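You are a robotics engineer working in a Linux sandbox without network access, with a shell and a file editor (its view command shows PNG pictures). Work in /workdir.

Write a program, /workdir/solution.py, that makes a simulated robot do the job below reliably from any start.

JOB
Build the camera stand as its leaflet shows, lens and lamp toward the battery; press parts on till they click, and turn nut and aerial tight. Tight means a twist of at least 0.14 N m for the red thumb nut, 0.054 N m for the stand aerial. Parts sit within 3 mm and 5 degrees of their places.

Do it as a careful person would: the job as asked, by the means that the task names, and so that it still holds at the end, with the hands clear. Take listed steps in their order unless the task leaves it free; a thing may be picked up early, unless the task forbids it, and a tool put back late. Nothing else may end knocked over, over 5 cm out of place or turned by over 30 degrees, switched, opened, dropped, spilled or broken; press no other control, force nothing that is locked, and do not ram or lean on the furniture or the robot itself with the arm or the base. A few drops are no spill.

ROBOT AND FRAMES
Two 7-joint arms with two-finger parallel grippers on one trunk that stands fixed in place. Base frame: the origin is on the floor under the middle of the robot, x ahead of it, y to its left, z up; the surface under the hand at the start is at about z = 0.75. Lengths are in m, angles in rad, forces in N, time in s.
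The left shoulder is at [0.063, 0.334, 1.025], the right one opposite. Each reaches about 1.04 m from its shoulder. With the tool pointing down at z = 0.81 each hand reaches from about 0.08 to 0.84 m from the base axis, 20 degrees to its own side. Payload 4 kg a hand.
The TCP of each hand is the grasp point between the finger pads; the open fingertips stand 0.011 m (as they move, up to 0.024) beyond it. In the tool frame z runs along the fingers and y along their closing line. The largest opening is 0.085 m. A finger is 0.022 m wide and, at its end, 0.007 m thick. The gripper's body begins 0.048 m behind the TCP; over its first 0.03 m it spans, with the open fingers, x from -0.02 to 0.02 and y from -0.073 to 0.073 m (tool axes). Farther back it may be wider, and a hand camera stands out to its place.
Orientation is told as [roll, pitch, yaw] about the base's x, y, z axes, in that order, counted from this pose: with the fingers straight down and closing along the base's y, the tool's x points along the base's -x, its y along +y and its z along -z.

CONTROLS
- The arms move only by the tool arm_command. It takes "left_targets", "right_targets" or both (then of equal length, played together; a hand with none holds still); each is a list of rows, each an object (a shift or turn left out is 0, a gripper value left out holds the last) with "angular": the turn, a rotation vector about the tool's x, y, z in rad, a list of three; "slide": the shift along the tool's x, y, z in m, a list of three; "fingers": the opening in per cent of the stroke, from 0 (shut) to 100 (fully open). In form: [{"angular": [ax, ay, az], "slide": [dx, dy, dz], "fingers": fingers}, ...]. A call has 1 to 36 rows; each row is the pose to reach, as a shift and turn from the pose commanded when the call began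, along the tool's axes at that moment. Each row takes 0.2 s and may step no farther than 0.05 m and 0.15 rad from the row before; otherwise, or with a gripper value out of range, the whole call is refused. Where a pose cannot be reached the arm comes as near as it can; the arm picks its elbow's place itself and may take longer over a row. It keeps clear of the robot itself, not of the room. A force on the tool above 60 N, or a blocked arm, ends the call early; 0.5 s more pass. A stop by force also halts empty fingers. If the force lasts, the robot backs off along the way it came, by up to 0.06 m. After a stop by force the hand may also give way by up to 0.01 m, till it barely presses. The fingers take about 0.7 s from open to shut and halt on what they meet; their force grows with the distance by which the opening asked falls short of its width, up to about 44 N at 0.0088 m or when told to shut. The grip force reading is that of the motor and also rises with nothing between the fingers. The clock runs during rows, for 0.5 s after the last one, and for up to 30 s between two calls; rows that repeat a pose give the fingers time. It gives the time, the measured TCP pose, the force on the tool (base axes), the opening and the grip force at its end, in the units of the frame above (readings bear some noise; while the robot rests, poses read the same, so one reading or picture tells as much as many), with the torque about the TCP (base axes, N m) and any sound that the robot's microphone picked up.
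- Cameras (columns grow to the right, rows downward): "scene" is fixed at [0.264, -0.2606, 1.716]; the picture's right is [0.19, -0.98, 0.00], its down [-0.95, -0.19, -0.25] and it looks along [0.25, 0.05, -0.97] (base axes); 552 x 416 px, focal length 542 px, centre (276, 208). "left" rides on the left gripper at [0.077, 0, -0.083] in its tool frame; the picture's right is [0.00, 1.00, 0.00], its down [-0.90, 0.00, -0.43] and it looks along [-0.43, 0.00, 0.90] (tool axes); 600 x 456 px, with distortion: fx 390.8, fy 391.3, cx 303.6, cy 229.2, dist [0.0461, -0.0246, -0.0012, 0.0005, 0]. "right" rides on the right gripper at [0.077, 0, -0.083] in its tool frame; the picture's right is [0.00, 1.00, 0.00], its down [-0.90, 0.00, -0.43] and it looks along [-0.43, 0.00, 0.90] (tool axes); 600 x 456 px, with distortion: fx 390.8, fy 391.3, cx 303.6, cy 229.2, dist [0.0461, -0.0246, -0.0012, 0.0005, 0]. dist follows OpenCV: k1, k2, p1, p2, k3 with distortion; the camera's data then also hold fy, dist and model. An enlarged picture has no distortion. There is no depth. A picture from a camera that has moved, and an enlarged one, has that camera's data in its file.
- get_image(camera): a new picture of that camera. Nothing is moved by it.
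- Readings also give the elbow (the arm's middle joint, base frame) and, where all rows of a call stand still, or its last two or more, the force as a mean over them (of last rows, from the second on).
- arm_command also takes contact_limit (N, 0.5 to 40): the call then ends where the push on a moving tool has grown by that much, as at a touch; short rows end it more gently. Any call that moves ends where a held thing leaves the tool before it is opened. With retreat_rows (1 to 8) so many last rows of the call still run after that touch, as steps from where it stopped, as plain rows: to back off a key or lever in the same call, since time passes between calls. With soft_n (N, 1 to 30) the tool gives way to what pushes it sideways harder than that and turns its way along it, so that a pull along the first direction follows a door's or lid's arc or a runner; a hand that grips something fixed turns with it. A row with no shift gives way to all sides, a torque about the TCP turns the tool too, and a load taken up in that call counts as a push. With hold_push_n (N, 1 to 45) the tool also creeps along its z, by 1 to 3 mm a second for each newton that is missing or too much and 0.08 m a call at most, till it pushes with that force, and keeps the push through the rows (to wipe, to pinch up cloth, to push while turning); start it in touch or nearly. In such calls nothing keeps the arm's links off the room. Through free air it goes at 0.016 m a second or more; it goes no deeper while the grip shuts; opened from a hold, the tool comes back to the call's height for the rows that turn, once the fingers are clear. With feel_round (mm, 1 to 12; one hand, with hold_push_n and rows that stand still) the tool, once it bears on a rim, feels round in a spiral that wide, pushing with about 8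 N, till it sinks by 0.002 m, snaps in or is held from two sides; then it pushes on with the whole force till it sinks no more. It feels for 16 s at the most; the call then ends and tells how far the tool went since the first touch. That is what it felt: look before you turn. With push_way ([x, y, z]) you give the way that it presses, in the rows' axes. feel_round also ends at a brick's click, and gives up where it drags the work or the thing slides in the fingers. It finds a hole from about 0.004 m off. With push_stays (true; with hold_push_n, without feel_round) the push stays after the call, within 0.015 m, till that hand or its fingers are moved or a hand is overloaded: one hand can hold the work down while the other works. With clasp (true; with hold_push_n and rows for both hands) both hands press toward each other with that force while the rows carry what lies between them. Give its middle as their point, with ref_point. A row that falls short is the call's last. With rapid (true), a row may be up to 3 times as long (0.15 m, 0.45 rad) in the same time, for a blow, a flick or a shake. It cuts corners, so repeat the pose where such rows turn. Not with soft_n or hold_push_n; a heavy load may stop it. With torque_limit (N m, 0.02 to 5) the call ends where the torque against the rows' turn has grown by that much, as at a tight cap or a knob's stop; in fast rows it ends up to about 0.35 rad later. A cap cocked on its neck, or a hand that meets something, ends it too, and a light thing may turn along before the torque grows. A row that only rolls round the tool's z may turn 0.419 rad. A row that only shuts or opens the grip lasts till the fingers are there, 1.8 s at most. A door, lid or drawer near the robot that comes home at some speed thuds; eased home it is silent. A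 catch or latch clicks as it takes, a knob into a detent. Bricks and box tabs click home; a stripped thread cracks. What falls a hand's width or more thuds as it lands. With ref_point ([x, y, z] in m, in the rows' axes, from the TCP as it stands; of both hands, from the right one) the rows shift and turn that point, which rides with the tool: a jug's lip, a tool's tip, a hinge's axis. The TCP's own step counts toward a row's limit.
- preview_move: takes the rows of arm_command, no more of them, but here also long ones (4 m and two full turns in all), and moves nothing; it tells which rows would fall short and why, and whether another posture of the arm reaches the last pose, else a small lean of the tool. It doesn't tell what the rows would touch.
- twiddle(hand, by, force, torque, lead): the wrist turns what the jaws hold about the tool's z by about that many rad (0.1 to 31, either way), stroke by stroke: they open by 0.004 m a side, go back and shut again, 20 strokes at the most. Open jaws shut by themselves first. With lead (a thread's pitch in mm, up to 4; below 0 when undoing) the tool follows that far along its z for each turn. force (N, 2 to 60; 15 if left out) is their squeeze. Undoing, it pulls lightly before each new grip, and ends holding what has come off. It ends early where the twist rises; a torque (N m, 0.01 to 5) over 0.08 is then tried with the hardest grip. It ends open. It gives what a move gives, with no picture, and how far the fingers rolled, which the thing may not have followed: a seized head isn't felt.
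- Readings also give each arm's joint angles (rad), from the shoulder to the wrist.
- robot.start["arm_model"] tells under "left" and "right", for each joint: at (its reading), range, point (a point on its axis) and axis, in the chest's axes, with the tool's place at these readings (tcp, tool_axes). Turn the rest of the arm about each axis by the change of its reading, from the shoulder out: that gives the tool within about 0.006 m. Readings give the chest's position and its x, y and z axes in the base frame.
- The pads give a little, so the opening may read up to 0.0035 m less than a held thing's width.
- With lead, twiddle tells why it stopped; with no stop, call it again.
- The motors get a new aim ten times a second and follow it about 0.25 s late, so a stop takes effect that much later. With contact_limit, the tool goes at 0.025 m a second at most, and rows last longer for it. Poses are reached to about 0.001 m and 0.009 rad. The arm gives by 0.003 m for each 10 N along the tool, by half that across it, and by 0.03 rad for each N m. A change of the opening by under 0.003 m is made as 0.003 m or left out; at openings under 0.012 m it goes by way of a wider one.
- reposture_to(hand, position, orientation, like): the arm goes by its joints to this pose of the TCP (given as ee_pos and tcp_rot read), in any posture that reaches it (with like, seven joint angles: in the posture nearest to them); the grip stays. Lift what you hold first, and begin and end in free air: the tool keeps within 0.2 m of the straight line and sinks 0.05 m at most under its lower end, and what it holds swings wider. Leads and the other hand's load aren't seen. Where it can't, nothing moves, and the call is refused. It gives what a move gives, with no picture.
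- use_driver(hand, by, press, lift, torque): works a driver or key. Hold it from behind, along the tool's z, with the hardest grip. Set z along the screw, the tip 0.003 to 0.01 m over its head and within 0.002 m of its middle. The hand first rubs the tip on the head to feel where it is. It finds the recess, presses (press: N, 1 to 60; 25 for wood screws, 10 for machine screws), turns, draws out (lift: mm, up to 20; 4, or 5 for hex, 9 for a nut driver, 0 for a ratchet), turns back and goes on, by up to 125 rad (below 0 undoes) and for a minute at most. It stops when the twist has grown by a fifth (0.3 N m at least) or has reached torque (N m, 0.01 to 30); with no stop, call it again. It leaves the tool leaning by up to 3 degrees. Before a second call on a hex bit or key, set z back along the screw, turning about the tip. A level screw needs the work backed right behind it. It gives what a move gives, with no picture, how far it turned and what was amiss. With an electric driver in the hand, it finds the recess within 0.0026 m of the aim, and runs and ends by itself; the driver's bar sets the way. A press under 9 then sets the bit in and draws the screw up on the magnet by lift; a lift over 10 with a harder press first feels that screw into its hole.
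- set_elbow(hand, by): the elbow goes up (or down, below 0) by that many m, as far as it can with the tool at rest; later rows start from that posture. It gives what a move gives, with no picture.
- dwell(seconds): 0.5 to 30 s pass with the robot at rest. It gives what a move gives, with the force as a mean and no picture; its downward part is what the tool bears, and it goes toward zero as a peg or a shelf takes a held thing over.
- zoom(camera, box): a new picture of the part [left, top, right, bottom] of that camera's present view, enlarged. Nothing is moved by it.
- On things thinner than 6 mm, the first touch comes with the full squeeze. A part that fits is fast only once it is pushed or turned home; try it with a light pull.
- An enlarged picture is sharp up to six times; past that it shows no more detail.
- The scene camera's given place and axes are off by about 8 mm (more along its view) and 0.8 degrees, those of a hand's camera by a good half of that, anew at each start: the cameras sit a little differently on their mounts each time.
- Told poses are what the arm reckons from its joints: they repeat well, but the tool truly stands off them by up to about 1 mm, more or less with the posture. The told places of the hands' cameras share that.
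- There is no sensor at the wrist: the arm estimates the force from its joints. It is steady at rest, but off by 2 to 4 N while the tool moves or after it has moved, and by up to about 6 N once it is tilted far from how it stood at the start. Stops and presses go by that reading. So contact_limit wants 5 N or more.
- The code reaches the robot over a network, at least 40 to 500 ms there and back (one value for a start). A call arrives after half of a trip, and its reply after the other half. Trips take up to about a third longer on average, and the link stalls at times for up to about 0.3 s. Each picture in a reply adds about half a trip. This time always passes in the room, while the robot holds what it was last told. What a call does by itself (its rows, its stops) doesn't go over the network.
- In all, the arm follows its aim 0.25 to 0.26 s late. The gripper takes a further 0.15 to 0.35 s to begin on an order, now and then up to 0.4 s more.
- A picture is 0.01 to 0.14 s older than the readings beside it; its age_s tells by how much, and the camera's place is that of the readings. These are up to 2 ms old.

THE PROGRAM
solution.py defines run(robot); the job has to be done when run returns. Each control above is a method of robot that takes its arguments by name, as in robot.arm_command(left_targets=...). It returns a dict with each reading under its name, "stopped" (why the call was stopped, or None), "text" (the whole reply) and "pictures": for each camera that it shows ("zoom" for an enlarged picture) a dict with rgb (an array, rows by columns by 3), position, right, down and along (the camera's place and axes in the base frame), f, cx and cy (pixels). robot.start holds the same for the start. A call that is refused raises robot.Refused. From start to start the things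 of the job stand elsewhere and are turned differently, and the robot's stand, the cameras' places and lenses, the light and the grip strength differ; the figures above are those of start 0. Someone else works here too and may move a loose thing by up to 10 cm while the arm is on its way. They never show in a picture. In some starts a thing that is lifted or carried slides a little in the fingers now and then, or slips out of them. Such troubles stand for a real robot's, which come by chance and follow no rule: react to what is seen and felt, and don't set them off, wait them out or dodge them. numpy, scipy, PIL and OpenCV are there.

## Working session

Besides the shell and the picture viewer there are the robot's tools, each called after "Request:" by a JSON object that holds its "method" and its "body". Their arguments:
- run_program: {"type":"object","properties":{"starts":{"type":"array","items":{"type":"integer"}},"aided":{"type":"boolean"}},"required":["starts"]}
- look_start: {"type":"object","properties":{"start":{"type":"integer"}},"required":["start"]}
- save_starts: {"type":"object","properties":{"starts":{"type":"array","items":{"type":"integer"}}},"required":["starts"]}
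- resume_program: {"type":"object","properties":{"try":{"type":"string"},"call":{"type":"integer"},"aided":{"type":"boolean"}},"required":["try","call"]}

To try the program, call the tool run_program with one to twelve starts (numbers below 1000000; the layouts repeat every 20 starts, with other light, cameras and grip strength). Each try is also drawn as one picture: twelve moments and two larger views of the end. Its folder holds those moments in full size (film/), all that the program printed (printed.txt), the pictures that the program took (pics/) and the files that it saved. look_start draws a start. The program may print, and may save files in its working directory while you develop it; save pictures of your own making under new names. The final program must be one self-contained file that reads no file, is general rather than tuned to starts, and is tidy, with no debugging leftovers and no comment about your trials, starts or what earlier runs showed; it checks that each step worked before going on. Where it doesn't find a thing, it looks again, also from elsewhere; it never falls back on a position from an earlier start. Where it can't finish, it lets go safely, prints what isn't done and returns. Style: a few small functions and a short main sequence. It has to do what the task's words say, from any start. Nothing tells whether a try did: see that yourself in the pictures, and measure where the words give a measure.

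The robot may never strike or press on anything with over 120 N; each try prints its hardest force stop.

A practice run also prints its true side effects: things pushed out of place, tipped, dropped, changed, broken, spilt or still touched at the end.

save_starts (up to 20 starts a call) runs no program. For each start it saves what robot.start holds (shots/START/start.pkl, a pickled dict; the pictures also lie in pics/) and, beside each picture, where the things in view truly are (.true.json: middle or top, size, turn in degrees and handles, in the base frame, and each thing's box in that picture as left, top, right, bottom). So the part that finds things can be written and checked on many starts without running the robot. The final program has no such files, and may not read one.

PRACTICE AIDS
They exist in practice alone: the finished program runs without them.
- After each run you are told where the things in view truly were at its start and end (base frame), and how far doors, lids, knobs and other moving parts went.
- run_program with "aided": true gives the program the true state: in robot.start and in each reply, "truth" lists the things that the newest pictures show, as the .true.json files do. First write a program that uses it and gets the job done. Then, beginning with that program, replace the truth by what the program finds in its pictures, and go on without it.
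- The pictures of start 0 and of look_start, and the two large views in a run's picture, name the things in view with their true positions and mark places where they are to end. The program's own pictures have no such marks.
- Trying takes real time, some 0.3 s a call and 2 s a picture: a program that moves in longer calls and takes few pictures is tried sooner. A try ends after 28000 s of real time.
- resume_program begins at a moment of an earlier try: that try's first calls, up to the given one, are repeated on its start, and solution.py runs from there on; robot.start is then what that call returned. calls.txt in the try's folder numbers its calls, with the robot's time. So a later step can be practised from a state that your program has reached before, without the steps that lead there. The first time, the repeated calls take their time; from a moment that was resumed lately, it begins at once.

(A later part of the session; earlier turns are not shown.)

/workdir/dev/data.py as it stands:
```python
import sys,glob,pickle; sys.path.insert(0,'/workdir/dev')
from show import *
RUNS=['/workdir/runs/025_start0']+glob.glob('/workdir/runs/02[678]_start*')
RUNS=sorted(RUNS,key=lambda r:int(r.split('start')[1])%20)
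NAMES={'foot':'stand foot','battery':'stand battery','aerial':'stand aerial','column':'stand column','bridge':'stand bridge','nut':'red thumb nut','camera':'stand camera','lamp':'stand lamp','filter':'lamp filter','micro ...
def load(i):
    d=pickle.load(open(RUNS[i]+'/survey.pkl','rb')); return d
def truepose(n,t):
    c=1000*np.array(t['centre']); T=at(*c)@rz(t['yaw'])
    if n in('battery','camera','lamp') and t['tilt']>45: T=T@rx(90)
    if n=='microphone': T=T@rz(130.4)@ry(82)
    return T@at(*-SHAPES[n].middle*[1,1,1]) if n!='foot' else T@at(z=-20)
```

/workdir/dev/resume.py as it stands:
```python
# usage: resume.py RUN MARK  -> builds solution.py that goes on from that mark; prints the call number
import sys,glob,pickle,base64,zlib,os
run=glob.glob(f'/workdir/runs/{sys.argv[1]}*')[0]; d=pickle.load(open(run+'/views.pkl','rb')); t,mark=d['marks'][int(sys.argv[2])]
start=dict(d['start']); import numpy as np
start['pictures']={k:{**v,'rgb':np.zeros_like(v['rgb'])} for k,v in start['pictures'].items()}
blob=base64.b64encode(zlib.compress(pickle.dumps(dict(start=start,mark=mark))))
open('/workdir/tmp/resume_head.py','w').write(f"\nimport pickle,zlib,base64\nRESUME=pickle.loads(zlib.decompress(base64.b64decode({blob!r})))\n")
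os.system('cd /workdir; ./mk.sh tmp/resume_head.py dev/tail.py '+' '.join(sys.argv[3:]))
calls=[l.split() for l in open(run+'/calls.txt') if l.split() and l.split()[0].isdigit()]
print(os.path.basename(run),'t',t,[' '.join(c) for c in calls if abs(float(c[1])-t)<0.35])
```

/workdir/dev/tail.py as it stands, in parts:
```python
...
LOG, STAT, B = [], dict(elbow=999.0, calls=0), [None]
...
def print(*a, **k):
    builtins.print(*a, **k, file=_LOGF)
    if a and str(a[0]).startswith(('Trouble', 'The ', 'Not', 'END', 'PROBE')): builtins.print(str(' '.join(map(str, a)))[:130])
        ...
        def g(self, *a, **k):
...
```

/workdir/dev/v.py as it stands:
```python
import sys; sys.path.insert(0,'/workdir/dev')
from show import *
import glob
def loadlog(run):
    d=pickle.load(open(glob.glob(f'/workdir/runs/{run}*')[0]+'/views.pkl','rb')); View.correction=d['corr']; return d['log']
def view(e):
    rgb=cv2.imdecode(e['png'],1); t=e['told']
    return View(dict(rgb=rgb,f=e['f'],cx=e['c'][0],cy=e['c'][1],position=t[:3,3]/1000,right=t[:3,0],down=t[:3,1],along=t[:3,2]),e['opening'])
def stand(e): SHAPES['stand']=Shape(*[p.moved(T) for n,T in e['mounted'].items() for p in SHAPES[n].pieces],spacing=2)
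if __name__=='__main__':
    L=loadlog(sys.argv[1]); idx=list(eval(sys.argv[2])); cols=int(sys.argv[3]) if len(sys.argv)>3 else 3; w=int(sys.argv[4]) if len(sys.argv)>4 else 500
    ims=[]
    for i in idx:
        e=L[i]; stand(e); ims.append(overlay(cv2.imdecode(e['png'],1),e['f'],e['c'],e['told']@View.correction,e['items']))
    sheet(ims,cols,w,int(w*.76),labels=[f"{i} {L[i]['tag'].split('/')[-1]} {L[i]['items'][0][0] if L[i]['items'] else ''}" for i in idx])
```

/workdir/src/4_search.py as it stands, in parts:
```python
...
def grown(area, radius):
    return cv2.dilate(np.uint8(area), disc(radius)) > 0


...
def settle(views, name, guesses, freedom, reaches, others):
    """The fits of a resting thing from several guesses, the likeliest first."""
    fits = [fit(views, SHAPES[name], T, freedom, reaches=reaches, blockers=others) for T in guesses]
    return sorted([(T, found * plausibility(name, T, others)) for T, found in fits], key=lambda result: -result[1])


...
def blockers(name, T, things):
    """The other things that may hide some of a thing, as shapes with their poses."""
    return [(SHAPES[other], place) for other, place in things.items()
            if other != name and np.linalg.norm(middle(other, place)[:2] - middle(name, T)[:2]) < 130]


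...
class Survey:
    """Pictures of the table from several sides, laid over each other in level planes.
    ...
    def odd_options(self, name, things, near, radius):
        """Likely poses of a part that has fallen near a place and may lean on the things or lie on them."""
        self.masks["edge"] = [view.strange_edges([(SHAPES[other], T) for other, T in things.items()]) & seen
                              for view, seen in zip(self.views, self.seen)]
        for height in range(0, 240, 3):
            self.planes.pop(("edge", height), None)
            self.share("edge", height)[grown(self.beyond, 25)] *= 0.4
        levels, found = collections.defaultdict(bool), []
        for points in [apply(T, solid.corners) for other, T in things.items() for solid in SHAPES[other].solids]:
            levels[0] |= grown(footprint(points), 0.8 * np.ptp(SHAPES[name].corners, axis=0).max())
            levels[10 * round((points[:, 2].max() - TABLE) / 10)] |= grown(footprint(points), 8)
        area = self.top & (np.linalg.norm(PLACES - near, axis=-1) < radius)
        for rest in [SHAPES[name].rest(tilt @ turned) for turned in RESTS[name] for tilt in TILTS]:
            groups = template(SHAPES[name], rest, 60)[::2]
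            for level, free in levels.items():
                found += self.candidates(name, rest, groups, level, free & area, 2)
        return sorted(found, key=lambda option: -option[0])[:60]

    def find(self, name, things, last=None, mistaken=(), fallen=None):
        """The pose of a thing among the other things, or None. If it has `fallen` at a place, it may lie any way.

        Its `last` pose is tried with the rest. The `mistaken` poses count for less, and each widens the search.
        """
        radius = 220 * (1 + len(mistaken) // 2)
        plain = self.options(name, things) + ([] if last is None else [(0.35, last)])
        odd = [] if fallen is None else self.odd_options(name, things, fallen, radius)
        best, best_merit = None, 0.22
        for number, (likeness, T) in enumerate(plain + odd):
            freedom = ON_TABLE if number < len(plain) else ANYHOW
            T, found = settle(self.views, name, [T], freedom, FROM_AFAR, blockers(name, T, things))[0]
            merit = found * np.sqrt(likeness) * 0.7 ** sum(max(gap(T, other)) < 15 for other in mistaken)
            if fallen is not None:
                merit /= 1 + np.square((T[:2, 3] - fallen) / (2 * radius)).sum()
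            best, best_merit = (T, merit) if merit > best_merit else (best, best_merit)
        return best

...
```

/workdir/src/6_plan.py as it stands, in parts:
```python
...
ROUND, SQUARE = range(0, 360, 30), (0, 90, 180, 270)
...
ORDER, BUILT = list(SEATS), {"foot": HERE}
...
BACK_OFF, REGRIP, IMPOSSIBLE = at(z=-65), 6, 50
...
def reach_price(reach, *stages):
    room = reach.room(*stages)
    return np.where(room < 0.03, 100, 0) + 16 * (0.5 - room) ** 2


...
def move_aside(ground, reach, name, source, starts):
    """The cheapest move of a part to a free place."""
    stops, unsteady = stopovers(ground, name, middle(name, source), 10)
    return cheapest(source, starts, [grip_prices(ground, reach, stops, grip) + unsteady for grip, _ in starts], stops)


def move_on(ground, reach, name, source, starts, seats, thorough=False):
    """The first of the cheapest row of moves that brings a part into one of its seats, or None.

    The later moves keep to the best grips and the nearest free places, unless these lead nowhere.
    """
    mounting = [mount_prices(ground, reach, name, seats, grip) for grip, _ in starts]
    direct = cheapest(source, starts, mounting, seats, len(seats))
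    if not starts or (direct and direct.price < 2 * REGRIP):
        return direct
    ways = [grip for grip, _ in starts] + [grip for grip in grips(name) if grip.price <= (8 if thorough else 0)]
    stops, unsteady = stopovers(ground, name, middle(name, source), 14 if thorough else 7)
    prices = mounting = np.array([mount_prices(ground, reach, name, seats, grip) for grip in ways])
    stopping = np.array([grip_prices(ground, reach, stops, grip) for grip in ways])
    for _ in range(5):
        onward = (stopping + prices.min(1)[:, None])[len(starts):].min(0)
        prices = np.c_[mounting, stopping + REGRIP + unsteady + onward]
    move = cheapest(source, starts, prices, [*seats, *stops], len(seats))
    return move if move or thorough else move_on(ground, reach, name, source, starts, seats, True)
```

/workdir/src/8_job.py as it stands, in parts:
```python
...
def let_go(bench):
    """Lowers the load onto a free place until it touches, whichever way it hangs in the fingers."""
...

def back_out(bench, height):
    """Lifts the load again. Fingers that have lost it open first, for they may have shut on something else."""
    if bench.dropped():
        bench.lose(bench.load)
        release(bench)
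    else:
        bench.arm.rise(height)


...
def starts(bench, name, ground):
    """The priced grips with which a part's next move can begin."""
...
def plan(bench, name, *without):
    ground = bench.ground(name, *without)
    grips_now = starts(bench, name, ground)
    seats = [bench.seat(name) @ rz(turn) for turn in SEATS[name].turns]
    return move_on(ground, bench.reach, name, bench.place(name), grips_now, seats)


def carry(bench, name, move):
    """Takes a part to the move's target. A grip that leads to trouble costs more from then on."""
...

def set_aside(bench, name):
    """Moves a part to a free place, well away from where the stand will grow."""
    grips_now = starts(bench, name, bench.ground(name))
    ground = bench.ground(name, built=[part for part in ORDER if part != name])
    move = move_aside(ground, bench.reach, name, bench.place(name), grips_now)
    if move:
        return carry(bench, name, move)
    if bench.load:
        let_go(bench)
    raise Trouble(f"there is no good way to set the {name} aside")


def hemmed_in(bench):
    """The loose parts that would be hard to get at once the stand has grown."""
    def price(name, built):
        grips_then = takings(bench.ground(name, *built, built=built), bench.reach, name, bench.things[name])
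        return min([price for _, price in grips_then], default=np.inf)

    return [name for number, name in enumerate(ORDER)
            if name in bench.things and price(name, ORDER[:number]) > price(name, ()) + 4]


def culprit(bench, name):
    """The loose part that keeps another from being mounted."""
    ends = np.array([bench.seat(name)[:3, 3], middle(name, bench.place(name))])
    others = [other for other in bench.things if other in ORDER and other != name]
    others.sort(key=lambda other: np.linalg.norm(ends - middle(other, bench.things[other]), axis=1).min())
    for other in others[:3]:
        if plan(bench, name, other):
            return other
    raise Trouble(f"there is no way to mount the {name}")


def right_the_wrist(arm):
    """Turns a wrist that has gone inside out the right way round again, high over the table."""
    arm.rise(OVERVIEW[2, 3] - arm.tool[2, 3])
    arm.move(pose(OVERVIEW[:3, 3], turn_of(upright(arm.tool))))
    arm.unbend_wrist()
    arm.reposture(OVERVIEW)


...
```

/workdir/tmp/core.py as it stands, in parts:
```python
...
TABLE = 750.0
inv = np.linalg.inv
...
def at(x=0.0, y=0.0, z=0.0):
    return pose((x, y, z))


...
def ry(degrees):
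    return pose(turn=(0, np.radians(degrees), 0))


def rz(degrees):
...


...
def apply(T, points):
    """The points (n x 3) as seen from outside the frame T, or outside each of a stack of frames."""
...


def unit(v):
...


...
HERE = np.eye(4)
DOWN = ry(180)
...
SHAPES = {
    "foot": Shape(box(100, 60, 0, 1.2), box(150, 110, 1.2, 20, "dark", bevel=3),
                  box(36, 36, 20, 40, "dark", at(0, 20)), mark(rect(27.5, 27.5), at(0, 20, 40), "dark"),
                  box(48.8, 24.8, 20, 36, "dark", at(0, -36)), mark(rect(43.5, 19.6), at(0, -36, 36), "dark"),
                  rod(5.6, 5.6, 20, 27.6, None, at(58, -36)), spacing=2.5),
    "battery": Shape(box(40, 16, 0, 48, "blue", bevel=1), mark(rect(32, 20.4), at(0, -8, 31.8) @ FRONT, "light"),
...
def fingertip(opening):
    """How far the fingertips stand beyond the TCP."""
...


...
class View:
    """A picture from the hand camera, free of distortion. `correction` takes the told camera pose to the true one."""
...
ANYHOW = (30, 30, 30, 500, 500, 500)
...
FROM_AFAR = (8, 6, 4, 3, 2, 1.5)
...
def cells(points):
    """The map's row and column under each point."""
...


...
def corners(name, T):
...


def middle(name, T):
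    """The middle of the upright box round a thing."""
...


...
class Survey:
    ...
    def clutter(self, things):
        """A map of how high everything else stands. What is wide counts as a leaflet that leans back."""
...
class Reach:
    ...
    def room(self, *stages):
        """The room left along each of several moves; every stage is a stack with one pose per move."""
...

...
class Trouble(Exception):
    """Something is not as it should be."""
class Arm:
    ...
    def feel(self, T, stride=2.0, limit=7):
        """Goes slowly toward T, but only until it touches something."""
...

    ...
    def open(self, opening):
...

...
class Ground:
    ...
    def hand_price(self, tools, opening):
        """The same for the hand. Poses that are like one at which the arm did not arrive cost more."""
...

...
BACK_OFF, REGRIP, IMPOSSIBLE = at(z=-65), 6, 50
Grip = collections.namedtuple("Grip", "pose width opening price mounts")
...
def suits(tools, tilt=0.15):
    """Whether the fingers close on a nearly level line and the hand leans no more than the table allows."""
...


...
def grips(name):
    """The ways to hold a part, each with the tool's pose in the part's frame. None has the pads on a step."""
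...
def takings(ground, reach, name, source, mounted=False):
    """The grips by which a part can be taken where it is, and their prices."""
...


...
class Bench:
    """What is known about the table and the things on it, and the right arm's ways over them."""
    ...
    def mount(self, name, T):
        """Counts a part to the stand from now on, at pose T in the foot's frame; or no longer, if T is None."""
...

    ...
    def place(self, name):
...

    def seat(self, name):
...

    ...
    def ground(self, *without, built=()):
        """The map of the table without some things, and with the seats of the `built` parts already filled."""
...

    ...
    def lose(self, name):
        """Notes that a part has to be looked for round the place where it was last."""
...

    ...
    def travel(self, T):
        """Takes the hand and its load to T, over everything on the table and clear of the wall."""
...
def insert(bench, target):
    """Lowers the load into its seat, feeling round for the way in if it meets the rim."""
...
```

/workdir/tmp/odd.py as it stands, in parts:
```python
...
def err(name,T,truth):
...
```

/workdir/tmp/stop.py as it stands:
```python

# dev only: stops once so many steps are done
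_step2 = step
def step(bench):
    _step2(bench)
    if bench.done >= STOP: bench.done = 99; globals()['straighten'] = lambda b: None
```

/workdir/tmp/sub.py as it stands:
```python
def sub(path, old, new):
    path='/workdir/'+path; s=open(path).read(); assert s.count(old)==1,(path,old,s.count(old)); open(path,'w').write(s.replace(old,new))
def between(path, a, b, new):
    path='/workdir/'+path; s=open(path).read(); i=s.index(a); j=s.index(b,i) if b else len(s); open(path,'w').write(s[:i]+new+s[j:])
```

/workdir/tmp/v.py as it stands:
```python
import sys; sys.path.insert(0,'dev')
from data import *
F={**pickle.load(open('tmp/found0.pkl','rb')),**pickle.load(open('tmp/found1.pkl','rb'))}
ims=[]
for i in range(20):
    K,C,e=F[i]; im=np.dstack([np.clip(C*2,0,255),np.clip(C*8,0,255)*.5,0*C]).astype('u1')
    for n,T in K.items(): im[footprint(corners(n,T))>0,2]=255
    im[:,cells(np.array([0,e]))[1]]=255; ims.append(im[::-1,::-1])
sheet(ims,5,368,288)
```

View /workdir/tmp/a.png

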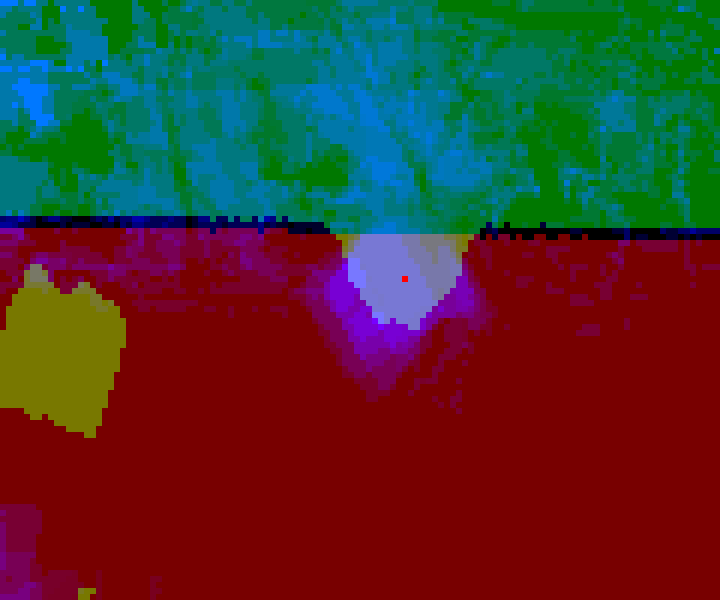

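```bash
cd /workdir/tmp && cat > ed.py <<'E'
from sub import *
sub('src/4_search.py','levels, found = collections.defaultdict(bool), []','levels, found = collections.defaultdict(bool, {0: grown(self.covered, 10)}), []')
E
python3 ed.py; cat > t.py <<'E'
from odd import *
L=loadlog('056_start57'); sv=[i for i,e in enumerate(L) if e['tag']=='survey']; S0=Survey([view(L[i]) for i in sv[:10]])
w=L[68:78]; e=w[-1]; stand(e); S=Survey([view(x) for x in w],(),S0.beyond); things=e['things']; truth=e['truth']
t0=time.time(); res=[]
for k,(lk,T) in enumerate(S.odd_options('camera',things,np.array([620,-316]),220)):
    T2,f=settle(S.views,'camera',[T],ANYHOW,FROM_AFAR,blockers('camera',T,things))[0]; res.append((f*np.sqrt(lk),k,lk,f,*err('camera',T2,truth),T2[2,0]))
print(np.array(sorted(res)[::-1][:12]),time.time()-t0)
E
python3 t.py
```

```text
[[ 0.28  1.    0.32  0.5   0.68 -0.93 -0.66]
 [ 0.28  2.    0.32  0.5   0.7  -0.92 -0.66]
 [ 0.28  7.    0.31  0.5   0.67  0.99  0.66]
 [ 0.27  9.    0.31  0.49  0.58  1.24  0.66]
 [ 0.27 14.    0.3   0.49  0.58  1.04  0.66]
 [ 0.27 19.    0.29  0.5   0.7  -0.93 -0.66]
 [ 0.27 20.    0.29  0.5   0.68 -0.94 -0.66]
 [ 0.27 23.    0.29  0.5   0.71 -0.92 -0.66]
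 [ 0.26 29.    0.29  0.5   0.75  0.97  0.65]
 [ 0.26 35.    0.28  0.5   0.46 -0.8  -0.66]
 [ 0.26 58.    0.27  0.5   0.7  -0.93 -0.66]
 [ 0.25 21.    0.29  0.46  2.03  0.91  0.64]] 36.346930503845215
```

```bash
cd /workdir/tmp && cat > ed.py <<'E'
from sub import *
sub('src/4_search.py','best, best_merit = None, 0.22','best, best_merit = None, 0.22 / (1 + min(len(mistaken), 4) / 4)')
E
python3 ed.py; cd ..; echo "STOP=6" > tmp/s.py; python3 dev/resume.py 056_start57 18 tmp/s.py tmp/stop.py; (cd tmp; timeout 3000 python3 odd2.py 043_start0 043_start2 043_start9 043_start12 042_start15 042_start13 > odd2.txt 2>&1 &)
```

```text
056_start57 t 832.0 ['261 832.0 s dwell']
```

Request:
{"method": "resume_program", "body": {"try": "056_start57", "call": 261, "aided": true}}

```text
start 57: the program ran to its end; ended at 3548 s after 915 calls; force stops 0; side effects: none; picture: runs/057_start57/film.png
truly, at the start (base frame, m): stand foot middle [0.478, -0.266, 0.77], turned -91.0 degrees; stand bridge middle [0.581, -0.317, 0.759], turned -87.0 degrees; lamp filter middle [0.615, -0.075, 0.781], turned 0.0 degrees; stand battery middle [0.687, -0.347, 0.758], turned -104.0 degrees; stand aerial middle [0.555, -0.075, 0.791], turned -90.0 degrees; stand column middle [0.588, -0.435, 0.805], turned -87.0 degrees; red thumb nut middle [0.641, -0.219, 0.757], turned 64.0 degrees; stand camera middle [0.379, -0.032, 0.768], turned -20.0 degrees; stand lamp middle [0.696, -0.126, 0.766], turned 71.0 degrees; plug-in microphone middle [0.587, -0.144, 0.758], turned -48.0 degrees; thumb nut middle [0.46, 0.05, 0.757], turned -90.0 degrees; contact board middle [0.605, 0.05, 0.754], turned 0.0 degrees; battery cell middle [0.69, 0.119, 0.786], turned -90.0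 degrees; battery cell middle [0.69, 0.152, 0.786], turned -90.0 degrees; pack base middle [0.565, 0.2, 0.8], turned -90.0 degrees; battery cell middle [0.69, 0.184, 0.786], turned -90.0 degrees
truly, at the end (base frame, m): stand foot middle [0.478, -0.266, 0.77], turned -93.0 degrees; stand bridge middle [0.498, -0.268, 0.865], turned -92.0 degrees; lamp filter middle [0.615, -0.075, 0.781], turned 0.0 degrees; stand battery middle [0.442, -0.265, 0.794], turned -93.0 degrees; stand aerial middle [0.439, -0.323, 0.808], turned -157.0 degrees; stand column middle [0.498, -0.267, 0.825], turned -92.0 degrees; red thumb nut middle [0.498, -0.267, 0.872], turned 64.0 degrees; stand camera middle [0.733, -0.27, 0.773], turned 120.0 degrees; stand lamp middle [0.696, -0.126, 0.766], turned 71.0 degrees; plug-in microphone middle [0.587, -0.144, 0.758], turned -48.0 degrees; cell spacer middle [0.605, 0.35, 0.755], turned 0.0 degrees; pack cover middle [0.48, 0.2, 0.754], turned -90.0 degrees; pack base middle [0.565, 0.2, 0.8], turned -90.0 degrees
Trouble: there is no way to mount the camera.
Trouble: there is no way to mount the camera.
Trouble: there is no way to mount the camera.
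Trouble: there is no way to mount the camera.
Trouble: there is no way to mount the camera.
Trouble: there is no way to mount the camera.
Trouble: there is no way to mount the camera.
Trouble: there is no way to mount the camera.
Trouble: there is no way to mount the camera.
Trouble: there is no way to mount the camera.
Trouble: there is no way to mount the camera.
Trouble: there is no way to mount the camera.
Trouble: there is no way to mount the camera.
Trouble: there is no way to mount the camera.
Trouble: there is no way to mount the camera.
Trouble: there is no way to mount the camera.
Trouble: there is no way to mount the camera.
Trouble: there is no way to mount the camera.
Trouble: there is no way to mount the camera.
Trouble: there is no way to mount the camera.
Trouble: there is no way to mount the camera.
Trouble: there is no way to mount the camera.
Trouble: there is no way to mount the camera.
Trouble: there is no way to mount the camera.
Trouble: there is no way to mount the camera.
Trouble: there is no way to mount the camera.
Trouble: there is no way to mount the camera.
Trouble: there is no way to mount the camera.
Trouble: there is no way to mount the camera.
Trouble: there is no way to mount the camera.
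Not done: camera, lamp, filter, microphone.
END t 3548.3 elbow 257 calls 525 pics 390 real 4362
```

```bash
cd /workdir; cat runs/057_start57/log.txt | grep -v TRUE | head -70 | cut -c1-170; cat tmp/odd2.txt
```

```text
-- mark 0 t832.0 real 0
   see#0 take_stock/survey/check_seat/seated camera [-2.5  0.8 -2.3] [-3.  -2.1  4.1] 0.25 true-err [-234.6   66.2  109.2] 
   see#1 take_stock/survey/check_seat/seated lamp [ 0.5  4.  -6. ] [ 4.6 -0.4  0.1] 0.26 true-err [-203.9 -199.9  118.4] 
  survey t876 # [2] wall -690.0 missing [] moved {} off {'microphone': 4, 'camera': 4}
-- mark 1 t876.5 real 108
   inspect#12 camera 3 [0.96, 0.96, 0.96, 0.96] [0.3 0.8] up [-0.7  0.8  0. ]
Trouble: there is no way to mount the camera.
-- mark 2 t924.1 real 145
   !travel take_stock/survey/look_from [ 337.7 -477.2 1080. ] [2.1 0.4] q [ -1.5   0.1   3.4  17.4  -0.1  14.  -26.4] model [  9.9   1.7  16.7  17.5  -1.7  14.1 -24.3]
   see#13 take_stock/survey/check_seat/seated camera [-2.6  0.8 -3.1] [-1.7 -1.2  2. ] 0.3 true-err [-235.2   65.9  108.4] 
   see#14 take_stock/survey/check_seat/seated lamp [ 0.2  4.7 -4.9] [ 6.7 -2.3  1.3] 0.25 true-err [-204.2 -198.9  119.2] 
  survey t965 # [15] wall -690.0 missing [] moved {} off {'microphone': 3, 'camera': 3}
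-- mark 3 t965.6 real 251
   inspect#25 camera 3 [0.95, 0.95, 0.95, 0.95] [0.8 1.1] up [-0.7  0.7 -0. ]
Trouble: there is no way to mount the camera.
-- mark 4 t1013.8 real 302
   see#26 take_stock/survey/check_seat/seated camera [-2.9  0.4 -2.5] [-3.9 -1.1  2.9] 0.25 true-err [-234.6   66.2  109.1] 
   see#27 take_stock/survey/check_seat/seated lamp [ 0.5  4.  -4. ] [3.3 2.2 1. ] 0.27 true-err [-203.6 -201.1  120.6] 
  survey t1055 # [28] wall -690.0 missing [] moved {} off {'microphone': 4, 'camera': 3}
-- mark 5 t1055.5 real 412
   inspect#38 camera 3 [0.92, 0.92, 0.92, 0.92] [0.1 0.3] up [-0.7  0.7  0. ]
Trouble: there is no way to mount the camera.
-- mark 6 t1103.2 real 450
   see#39 take_stock/survey/check_seat/seated camera [-2.5  0.2 -3.7] [-3.3 -1.1  2.1] 0.3 true-err [-235.2   65.8  107.9] 
   see#40 take_stock/survey/check_seat/seated lamp [-2.1  3.5 -1.3] [ 6.3  0.5 -0.1] 0.25 true-err [-205.2 -197.7  122.9] 
  survey t1144 # [41] wall -690.0 missing [] moved {} off {'microphone': 4, 'camera': 3}
-- mark 7 t1144.9 real 546
   inspect#51 camera 3 [0.95, 0.95, 0.95, 0.95] [0.3 0.7] up [-0.7  0.7  0. ]
Trouble: there is no way to mount the camera.
-- mark 8 t1192.7 real 583
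   see#52 take_stock/survey/check_seat/seated camera [-2.3  0.5 -2.6] [-3.4 -2.3  2.8] 0.24 true-err [-234.8   66.1  108.9] 
   see#53 take_stock/survey/check_seat/seated lamp [-0.   4.  -6.9] [5.  0.7 0. ] 0.26 true-err [-204.3 -199.8  117.5] 
  survey t1235 # [54] wall -690.0 missing [] moved {} off {'microphone': 4, 'camera': 4}
-- mark 9 t1235.1 real 686
   inspect#64 camera 3 [0.95, 0.94, 0.94, 0.94] [0.2 1.2] up [-0.7  0.7  0. ]
Trouble: there is no way to mount the camera.
-- mark 10 t1283.0 real 721
   see#65 take_stock/survey/check_seat/seated camera [-2.2  0.7 -3.6] [-0.2 -0.6  0.9] 0.24 true-err [-236.1   65.4  107.9] 
   see#66 take_stock/survey/check_seat/seated lamp [ 1.3  3.4 -3.6] [ 5.5 -3.1  0.2] 0.23 true-err [-205.1 -199.4  120.6] 
  survey t1325 # [67] wall -690.0 missing [] moved {} off {'microphone': 3, 'camera': 3}
-- mark 11 t1325.5 real 819
   inspect#77 camera 3 [0.96, 0.95, 0.95, 0.95] [0.4 0.3] up [-0.7  0.7  0. ]
Trouble: there is no way to mount the camera.
-- mark 12 t1373.3 real 855
   !travel take_stock/survey/look_from [ 529.1 -192.5 1080. ] [2.1 0.5] q [  3.2   4.3   0.7  12.   -0.2  15.1 -18.4] model [  3.    4.2  -0.   12.1   0.   15.1 -18.7]
   see#78 take_stock/survey/check_seat/seated camera [-3.5  0.5 -0.9] [-3.6  0.8  2. ] 0.22 true-err [-234.7   66.1  110.7] 
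   see#79 take_stock/survey/check_seat/seated lamp [-0.   4.5 -5. ] [3.7 2.  2.3] 0.24 true-err [-203.1 -200.7  119.5] 
  survey t1415 # [80] wall -690.0 missing [] moved {} off {'microphone': 4, 'camera': 4}
-- mark 13 t1415.6 real 951
   inspect#90 camera 3 [0.94, 0.94, 0.94, 0.94] [0.3 1.4] up [-0.7  0.7  0. ]
Trouble: there is no way to mount the camera.
-- mark 14 t1463.4 real 987
   see#91 take_stock/survey/check_seat/seated camera [-2.9  0.5 -2.1] [-4.  -0.3  1.7] 0.27 true-err [-234.6   65.9  109.5] 
   see#92 take_stock/survey/check_seat/seated lamp [ 0.5  4.4 -4.9] [ 5.4 -1.5  2.2] 0.23 true-err [-204.  -199.7  119.5] 
  survey t1505 # [93] wall -690.0 missing [] moved {} off {'microphone': 4, 'camera': 3}
-- mark 15 t1505.8 real 1078
   inspect#103 camera 3 [0.93, 0.93, 0.93, 0.93] [0.2 0.5] up [-0.7  0.7 -0. ]
Trouble: there is no way to mount the camera.
-- mark 16 t1554.0 real 1120
   see#104 take_stock/survey/check_seat/seated camera [-2.3  0.4 -3.8] [-0.7 -2.2  1.3] 0.28 true-err [-236.1   66.1  107.6] 
   see#105 take_stock/survey/check_seat/seated lamp [ 0.9  4.6 -3.5] [6.3 1.3 2.2] 0.21 true-err [-204.2 -201.2  120.7] 
  survey t1595 # [106] wall -690.0 missing [] moved {} off {'microphone': 4, 'camera': 3}
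-- mark 17 t1595.7 real 1220
   inspect#116 camera 3 [0.96, 0.96, 0.96, 0.96] [0.2 0.5] up [-0.7  0.8  0. ]
Trouble: there is no way to mount the camera.
-- mark 18 t1645.5 real 1257
   see#117 take_stock/survey/check_seat/seated camera [-2.2  0.2 -2.9] [-2.6 -2.5  1.7] 0.28 true-err [-235.4   66.2  108.6] 
   see#118 take_stock/survey/check_seat/seated lamp [ 1.5  4.  -3.4] [ 5.4 -1.3  1.1] 0.24 true-err [-204.4 -200.5  120.9] 
  survey t1686 # [119] wall -690.0 missing [] moved {} off {'microphone': 3, 'camera': 3}
-- mark 19 t1686.2 real 1351
043_start0 bridge tilt 0 t51 [0.98 1.19]
043_start0 camera tilt 90 t30 [0.78 1.15] close 3 [0.65 0.03] 0.94 True
043_start0 lamp tilt 90 t62 [ 0.98 -0.03] close 3 [0.58 0.12] 0.85 True
043_start0 microphone tilt 82 t17 [1.   1.38] close 3 [1.36 0.41] 0.76 True
043_start0 aerial tilt 90 t16 [0.83 0.83] close 3 [0.89 0.18] 0.94 True
043_start0 filter tilt 90 t7 [1.11 0.82] close 3 [ 0.88 -0.2 ] 0.96 False
043_start0 battery tilt 90 t17 [1.11 0.73] close 3 [ 1.05 -0.4 ] 0.90 True
043_start2 column tilt 90 t11 [ 1.49 -0.27] close 3 [ 1.13 -0.36] 0.82 True
043_start2 camera tilt 90 t33 [0.73 0.85] close 3 [0.91 0.01] 0.87 True
043_start2 lamp tilt 90 t58 [0.29 0.55] close 3 [0.6  0.84] 0.88 True
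043_start2 microphone tilt 82 t14 [1.36 4.63] close 3 [1.13 0.32] 0.94 True
043_start2 bridge tilt 0 t46 [0.59 1.2 ] close 3 [0.55 0.29] 0.82 False
043_start2 aerial tilt 0 t19 [0.89 0.43] close 3 [0.61 0.29] 0.77 True
043_start2 filter tilt 76 t10 [ 1.25 28.31] close 3 [ 0.57 28.13] 0.79 False
043_start9 column tilt 0 t11 [0.73 0.  ]
043_start9 camera tilt 90 t39 [ 0.72 -0.07] close 3 [0.6  0.14] 0.89 False
043_start9 nut tilt 0 t12 [1.22 1.48] close 3 [1.05 1.15] 0.94 True
043_start9 filter tilt 90 t10 [1.16 0.24] close 3 [0.8  0.07] 1.00 False
043_start9 microphone tilt 180 t21 [ 0.6  -0.14] close 3 [ 0.57 -0.2 ] 0.96 True
043_start9 bridge tilt 180 t63 [ 0.89 -0.23] close 3 [ 0.74 -1.14] 0.93 True
043_start9 lamp tilt 90 t70 [0.81 0.31] close 3 [0.42 0.6 ] 0.89 True
043_start12 nut tilt 0 t9 [1.64 0.82] close 3 [1.57 2.28] 0.76 True
043_start12 aerial tilt 0 t20 [0.93 0.12] close 3 [1.26 0.35] 0.89 True
043_start12 camera tilt 90 t44 [1.7  1.35]
043_start12 bridge tilt 0 t70 [2.08 1.41] close 3 [1.97 1.69] 0.85 True
043_start12 lamp tilt 90 t69 [ 1.4  -0.61] close 3 [ 0.88 -0.4 ] 0.75 True
043_start12 battery tilt 180 t31 [ 2.28 -1.  ] close 3 [ 2.04 -0.31] 0.87 False
043_start12 column tilt 107 t38 [2.74 0.23] close 3 [2.09 0.34] 0.88 True
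042_start15 column tilt 73 t26 [1.33 0.79]
Traceback (most recent call last):
  File "/workdir/tmp/odd2.py", line 3, in <module>
    L,S,things,truth=case(run); old=pickle.load(open(f'/workdir/tmp/odd_{run}.pkl','rb')); known=dict(things); out={}
                     ~~~~^^^^^
  File "/workdir/tmp/odd.py", line 9, in case
    L=loadlog(run); w=[e for e in L if e['tag']=='wide'] or L[155:165] if run!='042_start13' else L[63:73]
  File "/workdir/dev/v.py", line 5, in loadlog
    d=pickle.load(open(glob.glob(f'/workdir/runs/{run}*')[0]+'/views.pkl','rb')); View.correction=d['corr']; return d['log']
                  ~~~~^^^^^^^^^^^^^^^^^^^^^^^^^^^^^^^^^^^^^^^^^^^^^^^^^^^^^^^^^
FileNotFoundError: [Errno 2] No such file or directory: '/workdir/runs/042_start13/views.pkl'
```

```bash
cd /workdir; cat >> tmp/stop.py <<'E'
_attempt, _fails = attempt, [0]
def attempt(action, *a):
    ok = _attempt(action, *a); _fails[0] += not ok
    if _fails[0] >= 5: B[0].done = 99; globals()['straighten'] = lambda b: None
    return ok
E
cat > tmp/mark.py <<'E'
import sys; sys.path.insert(0,'/workdir/dev')
from v import *
import zlib, types, core
np.set_printoptions(precision=2,suppress=True,linewidth=200)
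def bench_at(run,k):
    d=pickle.load(open(glob.glob(f'/workdir/runs/{run}*')[0]+'/views.pkl','rb'))
    b=Bench(types.SimpleNamespace(start=d['start']))
    s,b.reach.wall,View.correction,b.arm.clicked=pickle.loads(zlib.decompress(d['marks'][k][1]))
    vars(b).update(s); b.grip=Grip(*s['grip']) if s['grip'] else None; b.mount('foot',HERE); return b
E
cat > tmp/t.py <<'E'
from mark import *
b=bench_at('057_start57',2); n='camera'; T=b.things[n]; g=b.ground(n); print(T)
print(len(takings(g,b.reach,n,T)))
for gr in grips(n):
    t=(T@gr.pose)[None]
    if suits(t,0.65)[0]: print(round(gr.width),gr.opening,gr.price,t[0,:3,2],t[0,:3,1],t[0,:3,3],[round(float(b.reach.room(x)[0]),2) for x in (t,t@BACK_OFF,at(z=90)@t)],[float(g.hand_price(t@at(z=-k),gr.opening)[0]) for k in (0,30,65)])
r,c=cells(middle(n,T)); print(b.clutter[r-14:r+16:2,c-14:c+16:2][::-1,::-1].astype(int))
E
cd tmp; python3 t.py
```

```text
[[  -0.38   -0.33    0.86  710.9 ]
 [   0.65    0.57    0.5  -279.97]
 [  -0.66    0.75    0.    775.17]
 [   0.      0.      0.      1.  ]]
0
48 66 9.6 [ 0.33 -0.57 -0.75] [-0.86 -0.5  -0.  ] [ 734.5  -272.92  791.51] [0.5, 0.5, 0.5] [63.599999999999994, 6.0, 106.0]
48 55 14.6 [ 0.33 -0.57 -0.75] [-0.86 -0.5  -0.  ] [ 734.5  -272.92  791.51] [0.5, 0.5, 0.5] [63.599999999999994, 6.0, 6.0]
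48 66 8.0 [ 0.33 -0.57 -0.75] [-0.86 -0.5  -0.  ] [ 731.97 -268.56  787.07] [0.5, 0.5, 0.5] [63.599999999999994, 106.0, 6.0]
48 55 13.0 [ 0.33 -0.57 -0.75] [-0.86 -0.5  -0.  ] [ 731.97 -268.56  787.07] [0.5, 0.5, 0.5] [63.599999999999994, 106.0, 6.0]
48 66 6.0 [ 0.33 -0.57 -0.75] [-0.86 -0.5  -0.  ] [ 728.84 -263.1   781.51] [0.5, 0.5, 0.5] [106.0, 106.0, 106.0]
48 55 11.0 [ 0.33 -0.57 -0.75] [-0.86 -0.5  -0.  ] [ 728.84 -263.1   781.51] [0.5, 0.5, 0.5] [63.599999999999994, 106.0, 6.0]
48 66 8.0 [ 0.33 -0.57 -0.75] [-0.86 -0.5  -0.  ] [ 725.67 -257.65  775.95] [0.5, 0.5, 0.5] [106.0, 106.0, 106.0]
48 55 13.0 [ 0.33 -0.57 -0.75] [-0.86 -0.5  -0.  ] [ 725.67 -257.65  775.95] [0.5, 0.5, 0.5] [106.0, 6.0, 3.0]
48 66 9.6 [ 0.33 -0.57 -0.75] [-0.86 -0.5  -0.  ] [ 723.14 -253.29  771.51] [0.5, 0.5, 0.5] [106.0, 6.0, 3.0]
48 55 14.6 [ 0.33 -0.57 -0.75] [-0.86 -0.5  -0.  ] [ 723.14 -253.29  771.51] [0.5, 0.5, 0.5] [163.6, 6.0, 3.0]
48 66 7.166666666666667 [ 0.06 -0.1  -0.99] [-0.86 -0.5  -0.  ] [ 734.72 -273.29  786.73] [0.5, 0.5, 0.5] [106.0, 3.5999999999999996, 0.5]
48 55 12.166666666666668 [ 0.06 -0.1  -0.99] [-0.86 -0.5  -0.  ] [ 734.72 -273.29  786.73] [0.5, 0.5, 0.5] [106.0, 1.7999999999999998, 0.5]
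48 66 9.6 [ 0.33 -0.57 -0.75] [0.86 0.5  0.  ] [ 723.14 -253.29  771.51] [0.5, 0.5, 0.5] [106.0, 6.0, 3.0]
48 55 14.6 [ 0.33 -0.57 -0.75] [0.86 0.5  0.  ] [ 723.14 -253.29  771.51] [0.5, 0.5, 0.5] [206.0, 6.0, 3.0]
48 66 8.0 [ 0.33 -0.57 -0.75] [0.86 0.5  0.  ] [ 725.67 -257.65  775.95] [0.5, 0.5, 0.5] [106.0, 106.0, 106.0]
48 55 13.0 [ 0.33 -0.57 -0.75] [0.86 0.5  0.  ] [ 725.67 -257.65  775.95] [0.5, 0.5, 0.5] [106.0, 6.0, 3.0]
48 66 6.0 [ 0.33 -0.57 -0.75] [0.86 0.5  0.  ] [ 728.84 -263.1   781.51] [0.5, 0.5, 0.5] [106.0, 106.0, 106.0]
48 55 11.0 [ 0.33 -0.57 -0.75] [0.86 0.5  0.  ] [ 728.84 -263.1   781.51] [0.5, 0.5, 0.5] [106.0, 106.0, 6.0]
48 66 8.0 [ 0.33 -0.57 -0.75] [0.86 0.5  0.  ] [ 731.97 -268.56  787.07] [0.5, 0.5, 0.5] [63.599999999999994, 106.0, 6.0]
48 55 13.0 [ 0.33 -0.57 -0.75] [0.86 0.5  0.  ] [ 731.97 -268.56  787.07] [0.5, 0.5, 0.5] [63.599999999999994, 106.0, 6.0]
48 66 9.6 [ 0.33 -0.57 -0.75] [0.86 0.5  0.  ] [ 734.5  -272.92  791.51] [0.5, 0.5, 0.5] [63.599999999999994, 6.0, 106.0]
48 55 14.6 [ 0.33 -0.57 -0.75] [0.86 0.5  0.  ] [ 734.5  -272.92  791.51] [0.5, 0.5, 0.5] [63.599999999999994, 6.0, 6.0]
48 66 7.833333333333333 [-0.12  0.2  -0.97] [0.86 0.5  0.  ] [ 738.77 -280.24  788.82] [0.22, 0.01, 0.07] [106.0, 106.0, 1.5]
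48 55 12.833333333333332 [-0.12  0.2  -0.97] [0.86 0.5  0.  ] [ 738.77 -280.24  788.82] [0.22, 0.01, 0.07] [106.0, 106.0, 1.5]
48 66 7.833333333333333 [ 0.06 -0.1  -0.99] [-0.86 -0.5  -0.  ] [ 728.94 -263.31  789.21] [0.5, 0.5, 0.5] [106.0, 106.0, 1.5]
48 55 12.833333333333332 [ 0.06 -0.1  -0.99] [-0.86 -0.5  -0.  ] [ 728.94 -263.31  789.21] [0.5, 0.5, 0.5] [106.0, 106.0, 3.0]
48 66 9.6 [-0.38  0.65 -0.66] [0.86 0.5  0.  ] [ 733.78 -271.63  792.09] [-0.2, -0.2, -0.2] [106.0, 106.0, 106.0]
48 55 14.6 [-0.38  0.65 -0.66] [0.86 0.5  0.  ] [ 733.78 -271.63  792.09] [-0.2, -0.2, -0.2] [106.0, 106.0, 106.0]
48 66 8.0 [-0.38  0.65 -0.66] [0.86 0.5  0.  ] [ 735.76 -275.01  787.65] [-0.2, -0.2, -0.2] [106.0, 106.0, 106.0]
48 55 13.0 [-0.38  0.65 -0.66] [0.86 0.5  0.  ] [ 735.76 -275.01  787.65] [-0.2, -0.2, -0.2] [106.0, 106.0, 106.0]
48 66 6.0 [-0.38  0.65 -0.66] [0.86 0.5  0.  ] [ 738.23 -279.23  782.1 ] [-0.2, -0.2, -0.2] [106.0, 106.0, 106.0]
48 55 11.0 [-0.38  0.65 -0.66] [0.86 0.5  0.  ] [ 738.23 -279.23  782.1 ] [-0.2, -0.2, -0.2] [106.0, 106.0, 106.0]
48 66 8.0 [-0.38  0.65 -0.66] [0.86 0.5  0.  ] [ 740.67 -283.48  776.55] [-0.2, -0.2, -0.2] [106.0, 106.0, 106.0]
48 55 13.0 [-0.38  0.65 -0.66] [0.86 0.5  0.  ] [ 740.67 -283.48  776.55] [-0.2, -0.2, -0.2] [106.0, 106.0, 106.0]
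48 66 9.6 [-0.38  0.65 -0.66] [0.86 0.5  0.  ] [ 742.65 -286.85  772.11] [-0.2, -0.2, -0.2] [106.0, 106.0, 106.0]
48 55 14.6 [-0.38  0.65 -0.66] [0.86 0.5  0.  ] [ 742.65 -286.85  772.11] [-0.2, -0.2, -0.2] [106.0, 106.0, 106.0]
48 66 7.166666666666667 [-0.12  0.2  -0.97] [0.86 0.5  0.  ] [ 732.68 -269.72  788.75] [0.23, 0.14, 0.17] [106.0, 6.0, 0.5]
48 55 12.166666666666668 [-0.12  0.2  -0.97] [0.86 0.5  0.  ] [ 732.68 -269.72  788.75] [0.23, 0.14, 0.17] [106.0, 106.0, 0.5]
[[31 31 31 31 31 31 31 31 31 31 31 31 31 31 31]
 [23 23 23 23 23 23 23 23 23 23 23 23 23 23 23]
 [15 15 15 15 15 15 15 15 15 15 15 15 15 15 15]
 [ 0  0  0  0  0  0  0  0  0  0  0  0  0  0  0]
 [ 0  0  0  0  0  0  0  0  0  0  0  0  0  0  0]
 [ 0  0  0  0  0  0  0  0  0  0  0  0  0  0  0]
 [ 0  0  0  0  0  0  0  0  0  0  0  0  0  0  0]
 [ 0  0  0  0  0  0  0  0  0  0  0  0  0  0  0]
 [ 0  0  0  0  0  0  0  0  0  0  0  0  0  0  0]
 [ 0  0  0  0  0  0  0  0  0  0  0  0  0  0  0]
 [ 0  0  0  0  0  0  0  0  0  0  0  0  0  0  0]
 [ 0  0  0  0  0  0  0  0  0  0  0  0  0  0  0]
 [ 0  0  0  0  0  0  0  0  0  0  0  0  0  0  0]
 [ 0  0  0  0  0  0  0  0  0  0  0  0  0  0  0]
 [ 0  0  0  0  0  0  0  0  0  0  0  0  0  0  0]]
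```

```bash
cd /workdir/tmp && cat > ed.py <<'E'
from sub import *
sub('src/6_plan.py','''def move_on(''','''def shoves(name, source, way):
    """Poses from which the shut fingers can push a part along the table in one direction (degrees)."""
    heights = corners(name, source)[:, 2]
    for share, turn, lean in itertools.product((0.3, 0.6, 0.8), SQUARE, (0, 30, -30)):
        frame = at(*middle(name, source)[:2], heights.min() + share * np.ptp(heights)) @ rz(way)
        x, y, z = apply(inv(frame) @ source, SHAPES[name].samples[:, :3]).T
        rear = x[(np.abs(y) < 13) & (z > -3)].min(initial=0)
        yield frame @ at(x=rear - 14) @ rz(turn) @ ry(lean) @ DOWN @ at(z=-fingertip(0))


def best_shove(ground, ground_with_part, reach, name, source):
    """Where to begin and end the push that leaves a part easiest to take, or None."""
    options = []
    for way in ROUND:
        tools, shifts = np.array([*shoves(name, source, way)]), [at(*far * rz(way)[:2, 0]) for far in (15, 30, 45, 55)]
        prices = np.max([ground_with_part.hand_price(tools @ at(z=-back), 0) for back in (0, 30, 65)]
                        + [ground.hand_price(shift @ tools, 0) for shift in shifts], axis=0)
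        prices += reach_price(reach, tools, tools @ BACK_OFF, shifts[-1] @ tools) + (tools[:, 2, 3] - TABLE) / 20
        if prices.min() < IMPOSSIBLE:
            jam = ground.price([at(z=2) @ shift @ source for shift in shifts], SHAPES[name].samples[::4, :3]).mean()
            taking = min([price for _, price in takings(ground, reach, name, shifts[2] @ source)], default=IMPOSSIBLE)
            options.append((prices.min() + jam + taking, tools[prices.argmin()], shifts[-1] @ tools[prices.argmin()]))
    return min(options, key=lambda option: option[0])[1:] if options else None


def move_on(''')
between('src/8_job.py','def set_aside(','def hemmed_in','''def set_aside(bench, name):
    """Moves a part to a free place, well away from where the stand will grow."""
    grips_now = starts(bench, name, bench.ground(name))
    ground = bench.ground(name, built=[part for part in ORDER if part != name])
    move = move_aside(ground, bench.reach, name, bench.place(name), grips_now)
    if move:
        return carry(bench, name, move)
    if bench.load:
        let_go(bench)
    elif name in bench.things:
        shove(bench, name)
    raise Trouble(f"there was no good way to carry the {name}")


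''')
between('src/8_job.py','def culprit(','def right_the_wrist','''def culprit(bench, name):
    """The loose part that keeps another from being mounted; or else that part itself."""
    ends = np.array([bench.seat(name)[:3, 3], middle(name, bench.place(name))])
    others = [other for other in bench.things if other in ORDER and other != name]
    others.sort(key=lambda other: np.linalg.norm(ends - middle(other, bench.things[other]), axis=1).min())
    return next((other for other in others[:3] if plan(bench, name, other)), name)


''')
sub('src/8_job.py','''def back_out(''','''def shove(bench, name):
    """Pushes a part that the fingers cannot get round toward the open table."""
    arm, push = bench.arm, best_shove(bench.ground(name), bench.ground(), bench.reach, name, bench.place(name))
    if push is None:
        raise Trouble(f"the {name} is out of reach")
    arm.open(0)
    bench.travel(push[0] @ BACK_OFF)
    bench.lose(name)
    bench.failed_aims.append(push[0])
    if not arm.feel(push[0], stride=5, limit=6):
        arm.feel(push[1], stride=4, limit=8)
        arm.move(at(*8 * unit(push[0][:3, 3] - push[1][:3, 3])) @ arm.tool)
    arm.move(arm.tool @ BACK_OFF)


def back_out(''')
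E
python3 ed.py; cat > t.py <<'E'
from mark import *
import time
b=bench_at('057_start57',2); n='camera'; T=b.things[n]; t0=time.time()
p=best_shove(b.ground(n),b.ground(),b.reach,n,T); print(middle(n,T),*p,time.time()-t0,sep='\n')
E
python3 t.py; cd ..; python3 dev/resume.py 056_start57 18 tmp/s.py tmp/stop.py
```

```text
[ 731.64 -267.89  775.21]
[[   1.     -0.     -0.    731.64]
 [  -0.     -1.      0.   -315.74]
 [  -0.      0.     -1.    804.48]
 [   0.      0.      0.      1.  ]]
[[   1.     -0.     -0.    731.64]
 [  -0.     -1.      0.   -260.74]
 [  -0.      0.     -1.    804.48]
 [   0.      0.      0.      1.  ]]
0.8203980922698975
056_start57 t 832.0 ['261 832.0 s dwell']
```

Request:
{"method": "resume_program", "body": {"try": "056_start57", "call": 261, "aided": true}}

```text
start 57: the program ran to its end; ended at 1272 s after 173 calls; force stops 0; side effects: none; picture: runs/058_start57/film.png
truly, at the start (base frame, m): stand foot middle [0.478, -0.266, 0.77], turned -91.0 degrees; stand bridge middle [0.581, -0.317, 0.759], turned -87.0 degrees; lamp filter middle [0.615, -0.075, 0.781], turned 0.0 degrees; stand battery middle [0.687, -0.347, 0.758], turned -104.0 degrees; stand aerial middle [0.555, -0.075, 0.791], turned -90.0 degrees; stand column middle [0.588, -0.435, 0.805], turned -87.0 degrees; red thumb nut middle [0.641, -0.219, 0.757], turned 64.0 degrees; stand camera middle [0.379, -0.032, 0.768], turned -20.0 degrees; stand lamp middle [0.696, -0.126, 0.766], turned 71.0 degrees; plug-in microphone middle [0.587, -0.144, 0.758], turned -48.0 degrees; thumb nut middle [0.46, 0.05, 0.757], turned -90.0 degrees; contact board middle [0.605, 0.05, 0.754], turned 0.0 degrees; battery cell middle [0.69, 0.119,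 0.786], turned -90.0 degrees; battery cell middle [0.69, 0.152, 0.786], turned -90.0 degrees; pack base middle [0.565, 0.2, 0.8], turned -90.0 degrees; battery cell middle [0.69, 0.184, 0.786], turned -90.0 degrees
truly, at the end (base frame, m): stand foot middle [0.478, -0.266, 0.77], turned -93.0 degrees; stand bridge middle [0.498, -0.267, 0.866], turned -92.0 degrees; lamp filter middle [0.615, -0.075, 0.781], turned 0.0 degrees; stand battery middle [0.442, -0.265, 0.794], turned -93.0 degrees; stand aerial middle [0.439, -0.323, 0.808], turned -157.0 degrees; stand column middle [0.498, -0.267, 0.825], turned -92.0 degrees; red thumb nut middle [0.498, -0.267, 0.872], turned 65.0 degrees; stand camera middle [0.497, -0.207, 0.884], turned -93.0 degrees; stand lamp middle [0.696, -0.126, 0.766], turned 71.0 degrees; plug-in microphone middle [0.587, -0.144, 0.758], turned -48.0 degrees; cell spacer middle [0.605, 0.35, 0.755], turned 0.0 degrees; pack cover middle [0.48, 0.2, 0.754], turned -90.0 degrees; pack base middle [0.565, 0.2, 0.8], turned -90.0 degrees
Trouble: there was no good way to carry the camera.
Trouble: there was no good way to carry the camera.
The camera stand is built.
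END t 1272.3 elbow 227 calls 124 pics 49 real 712
```

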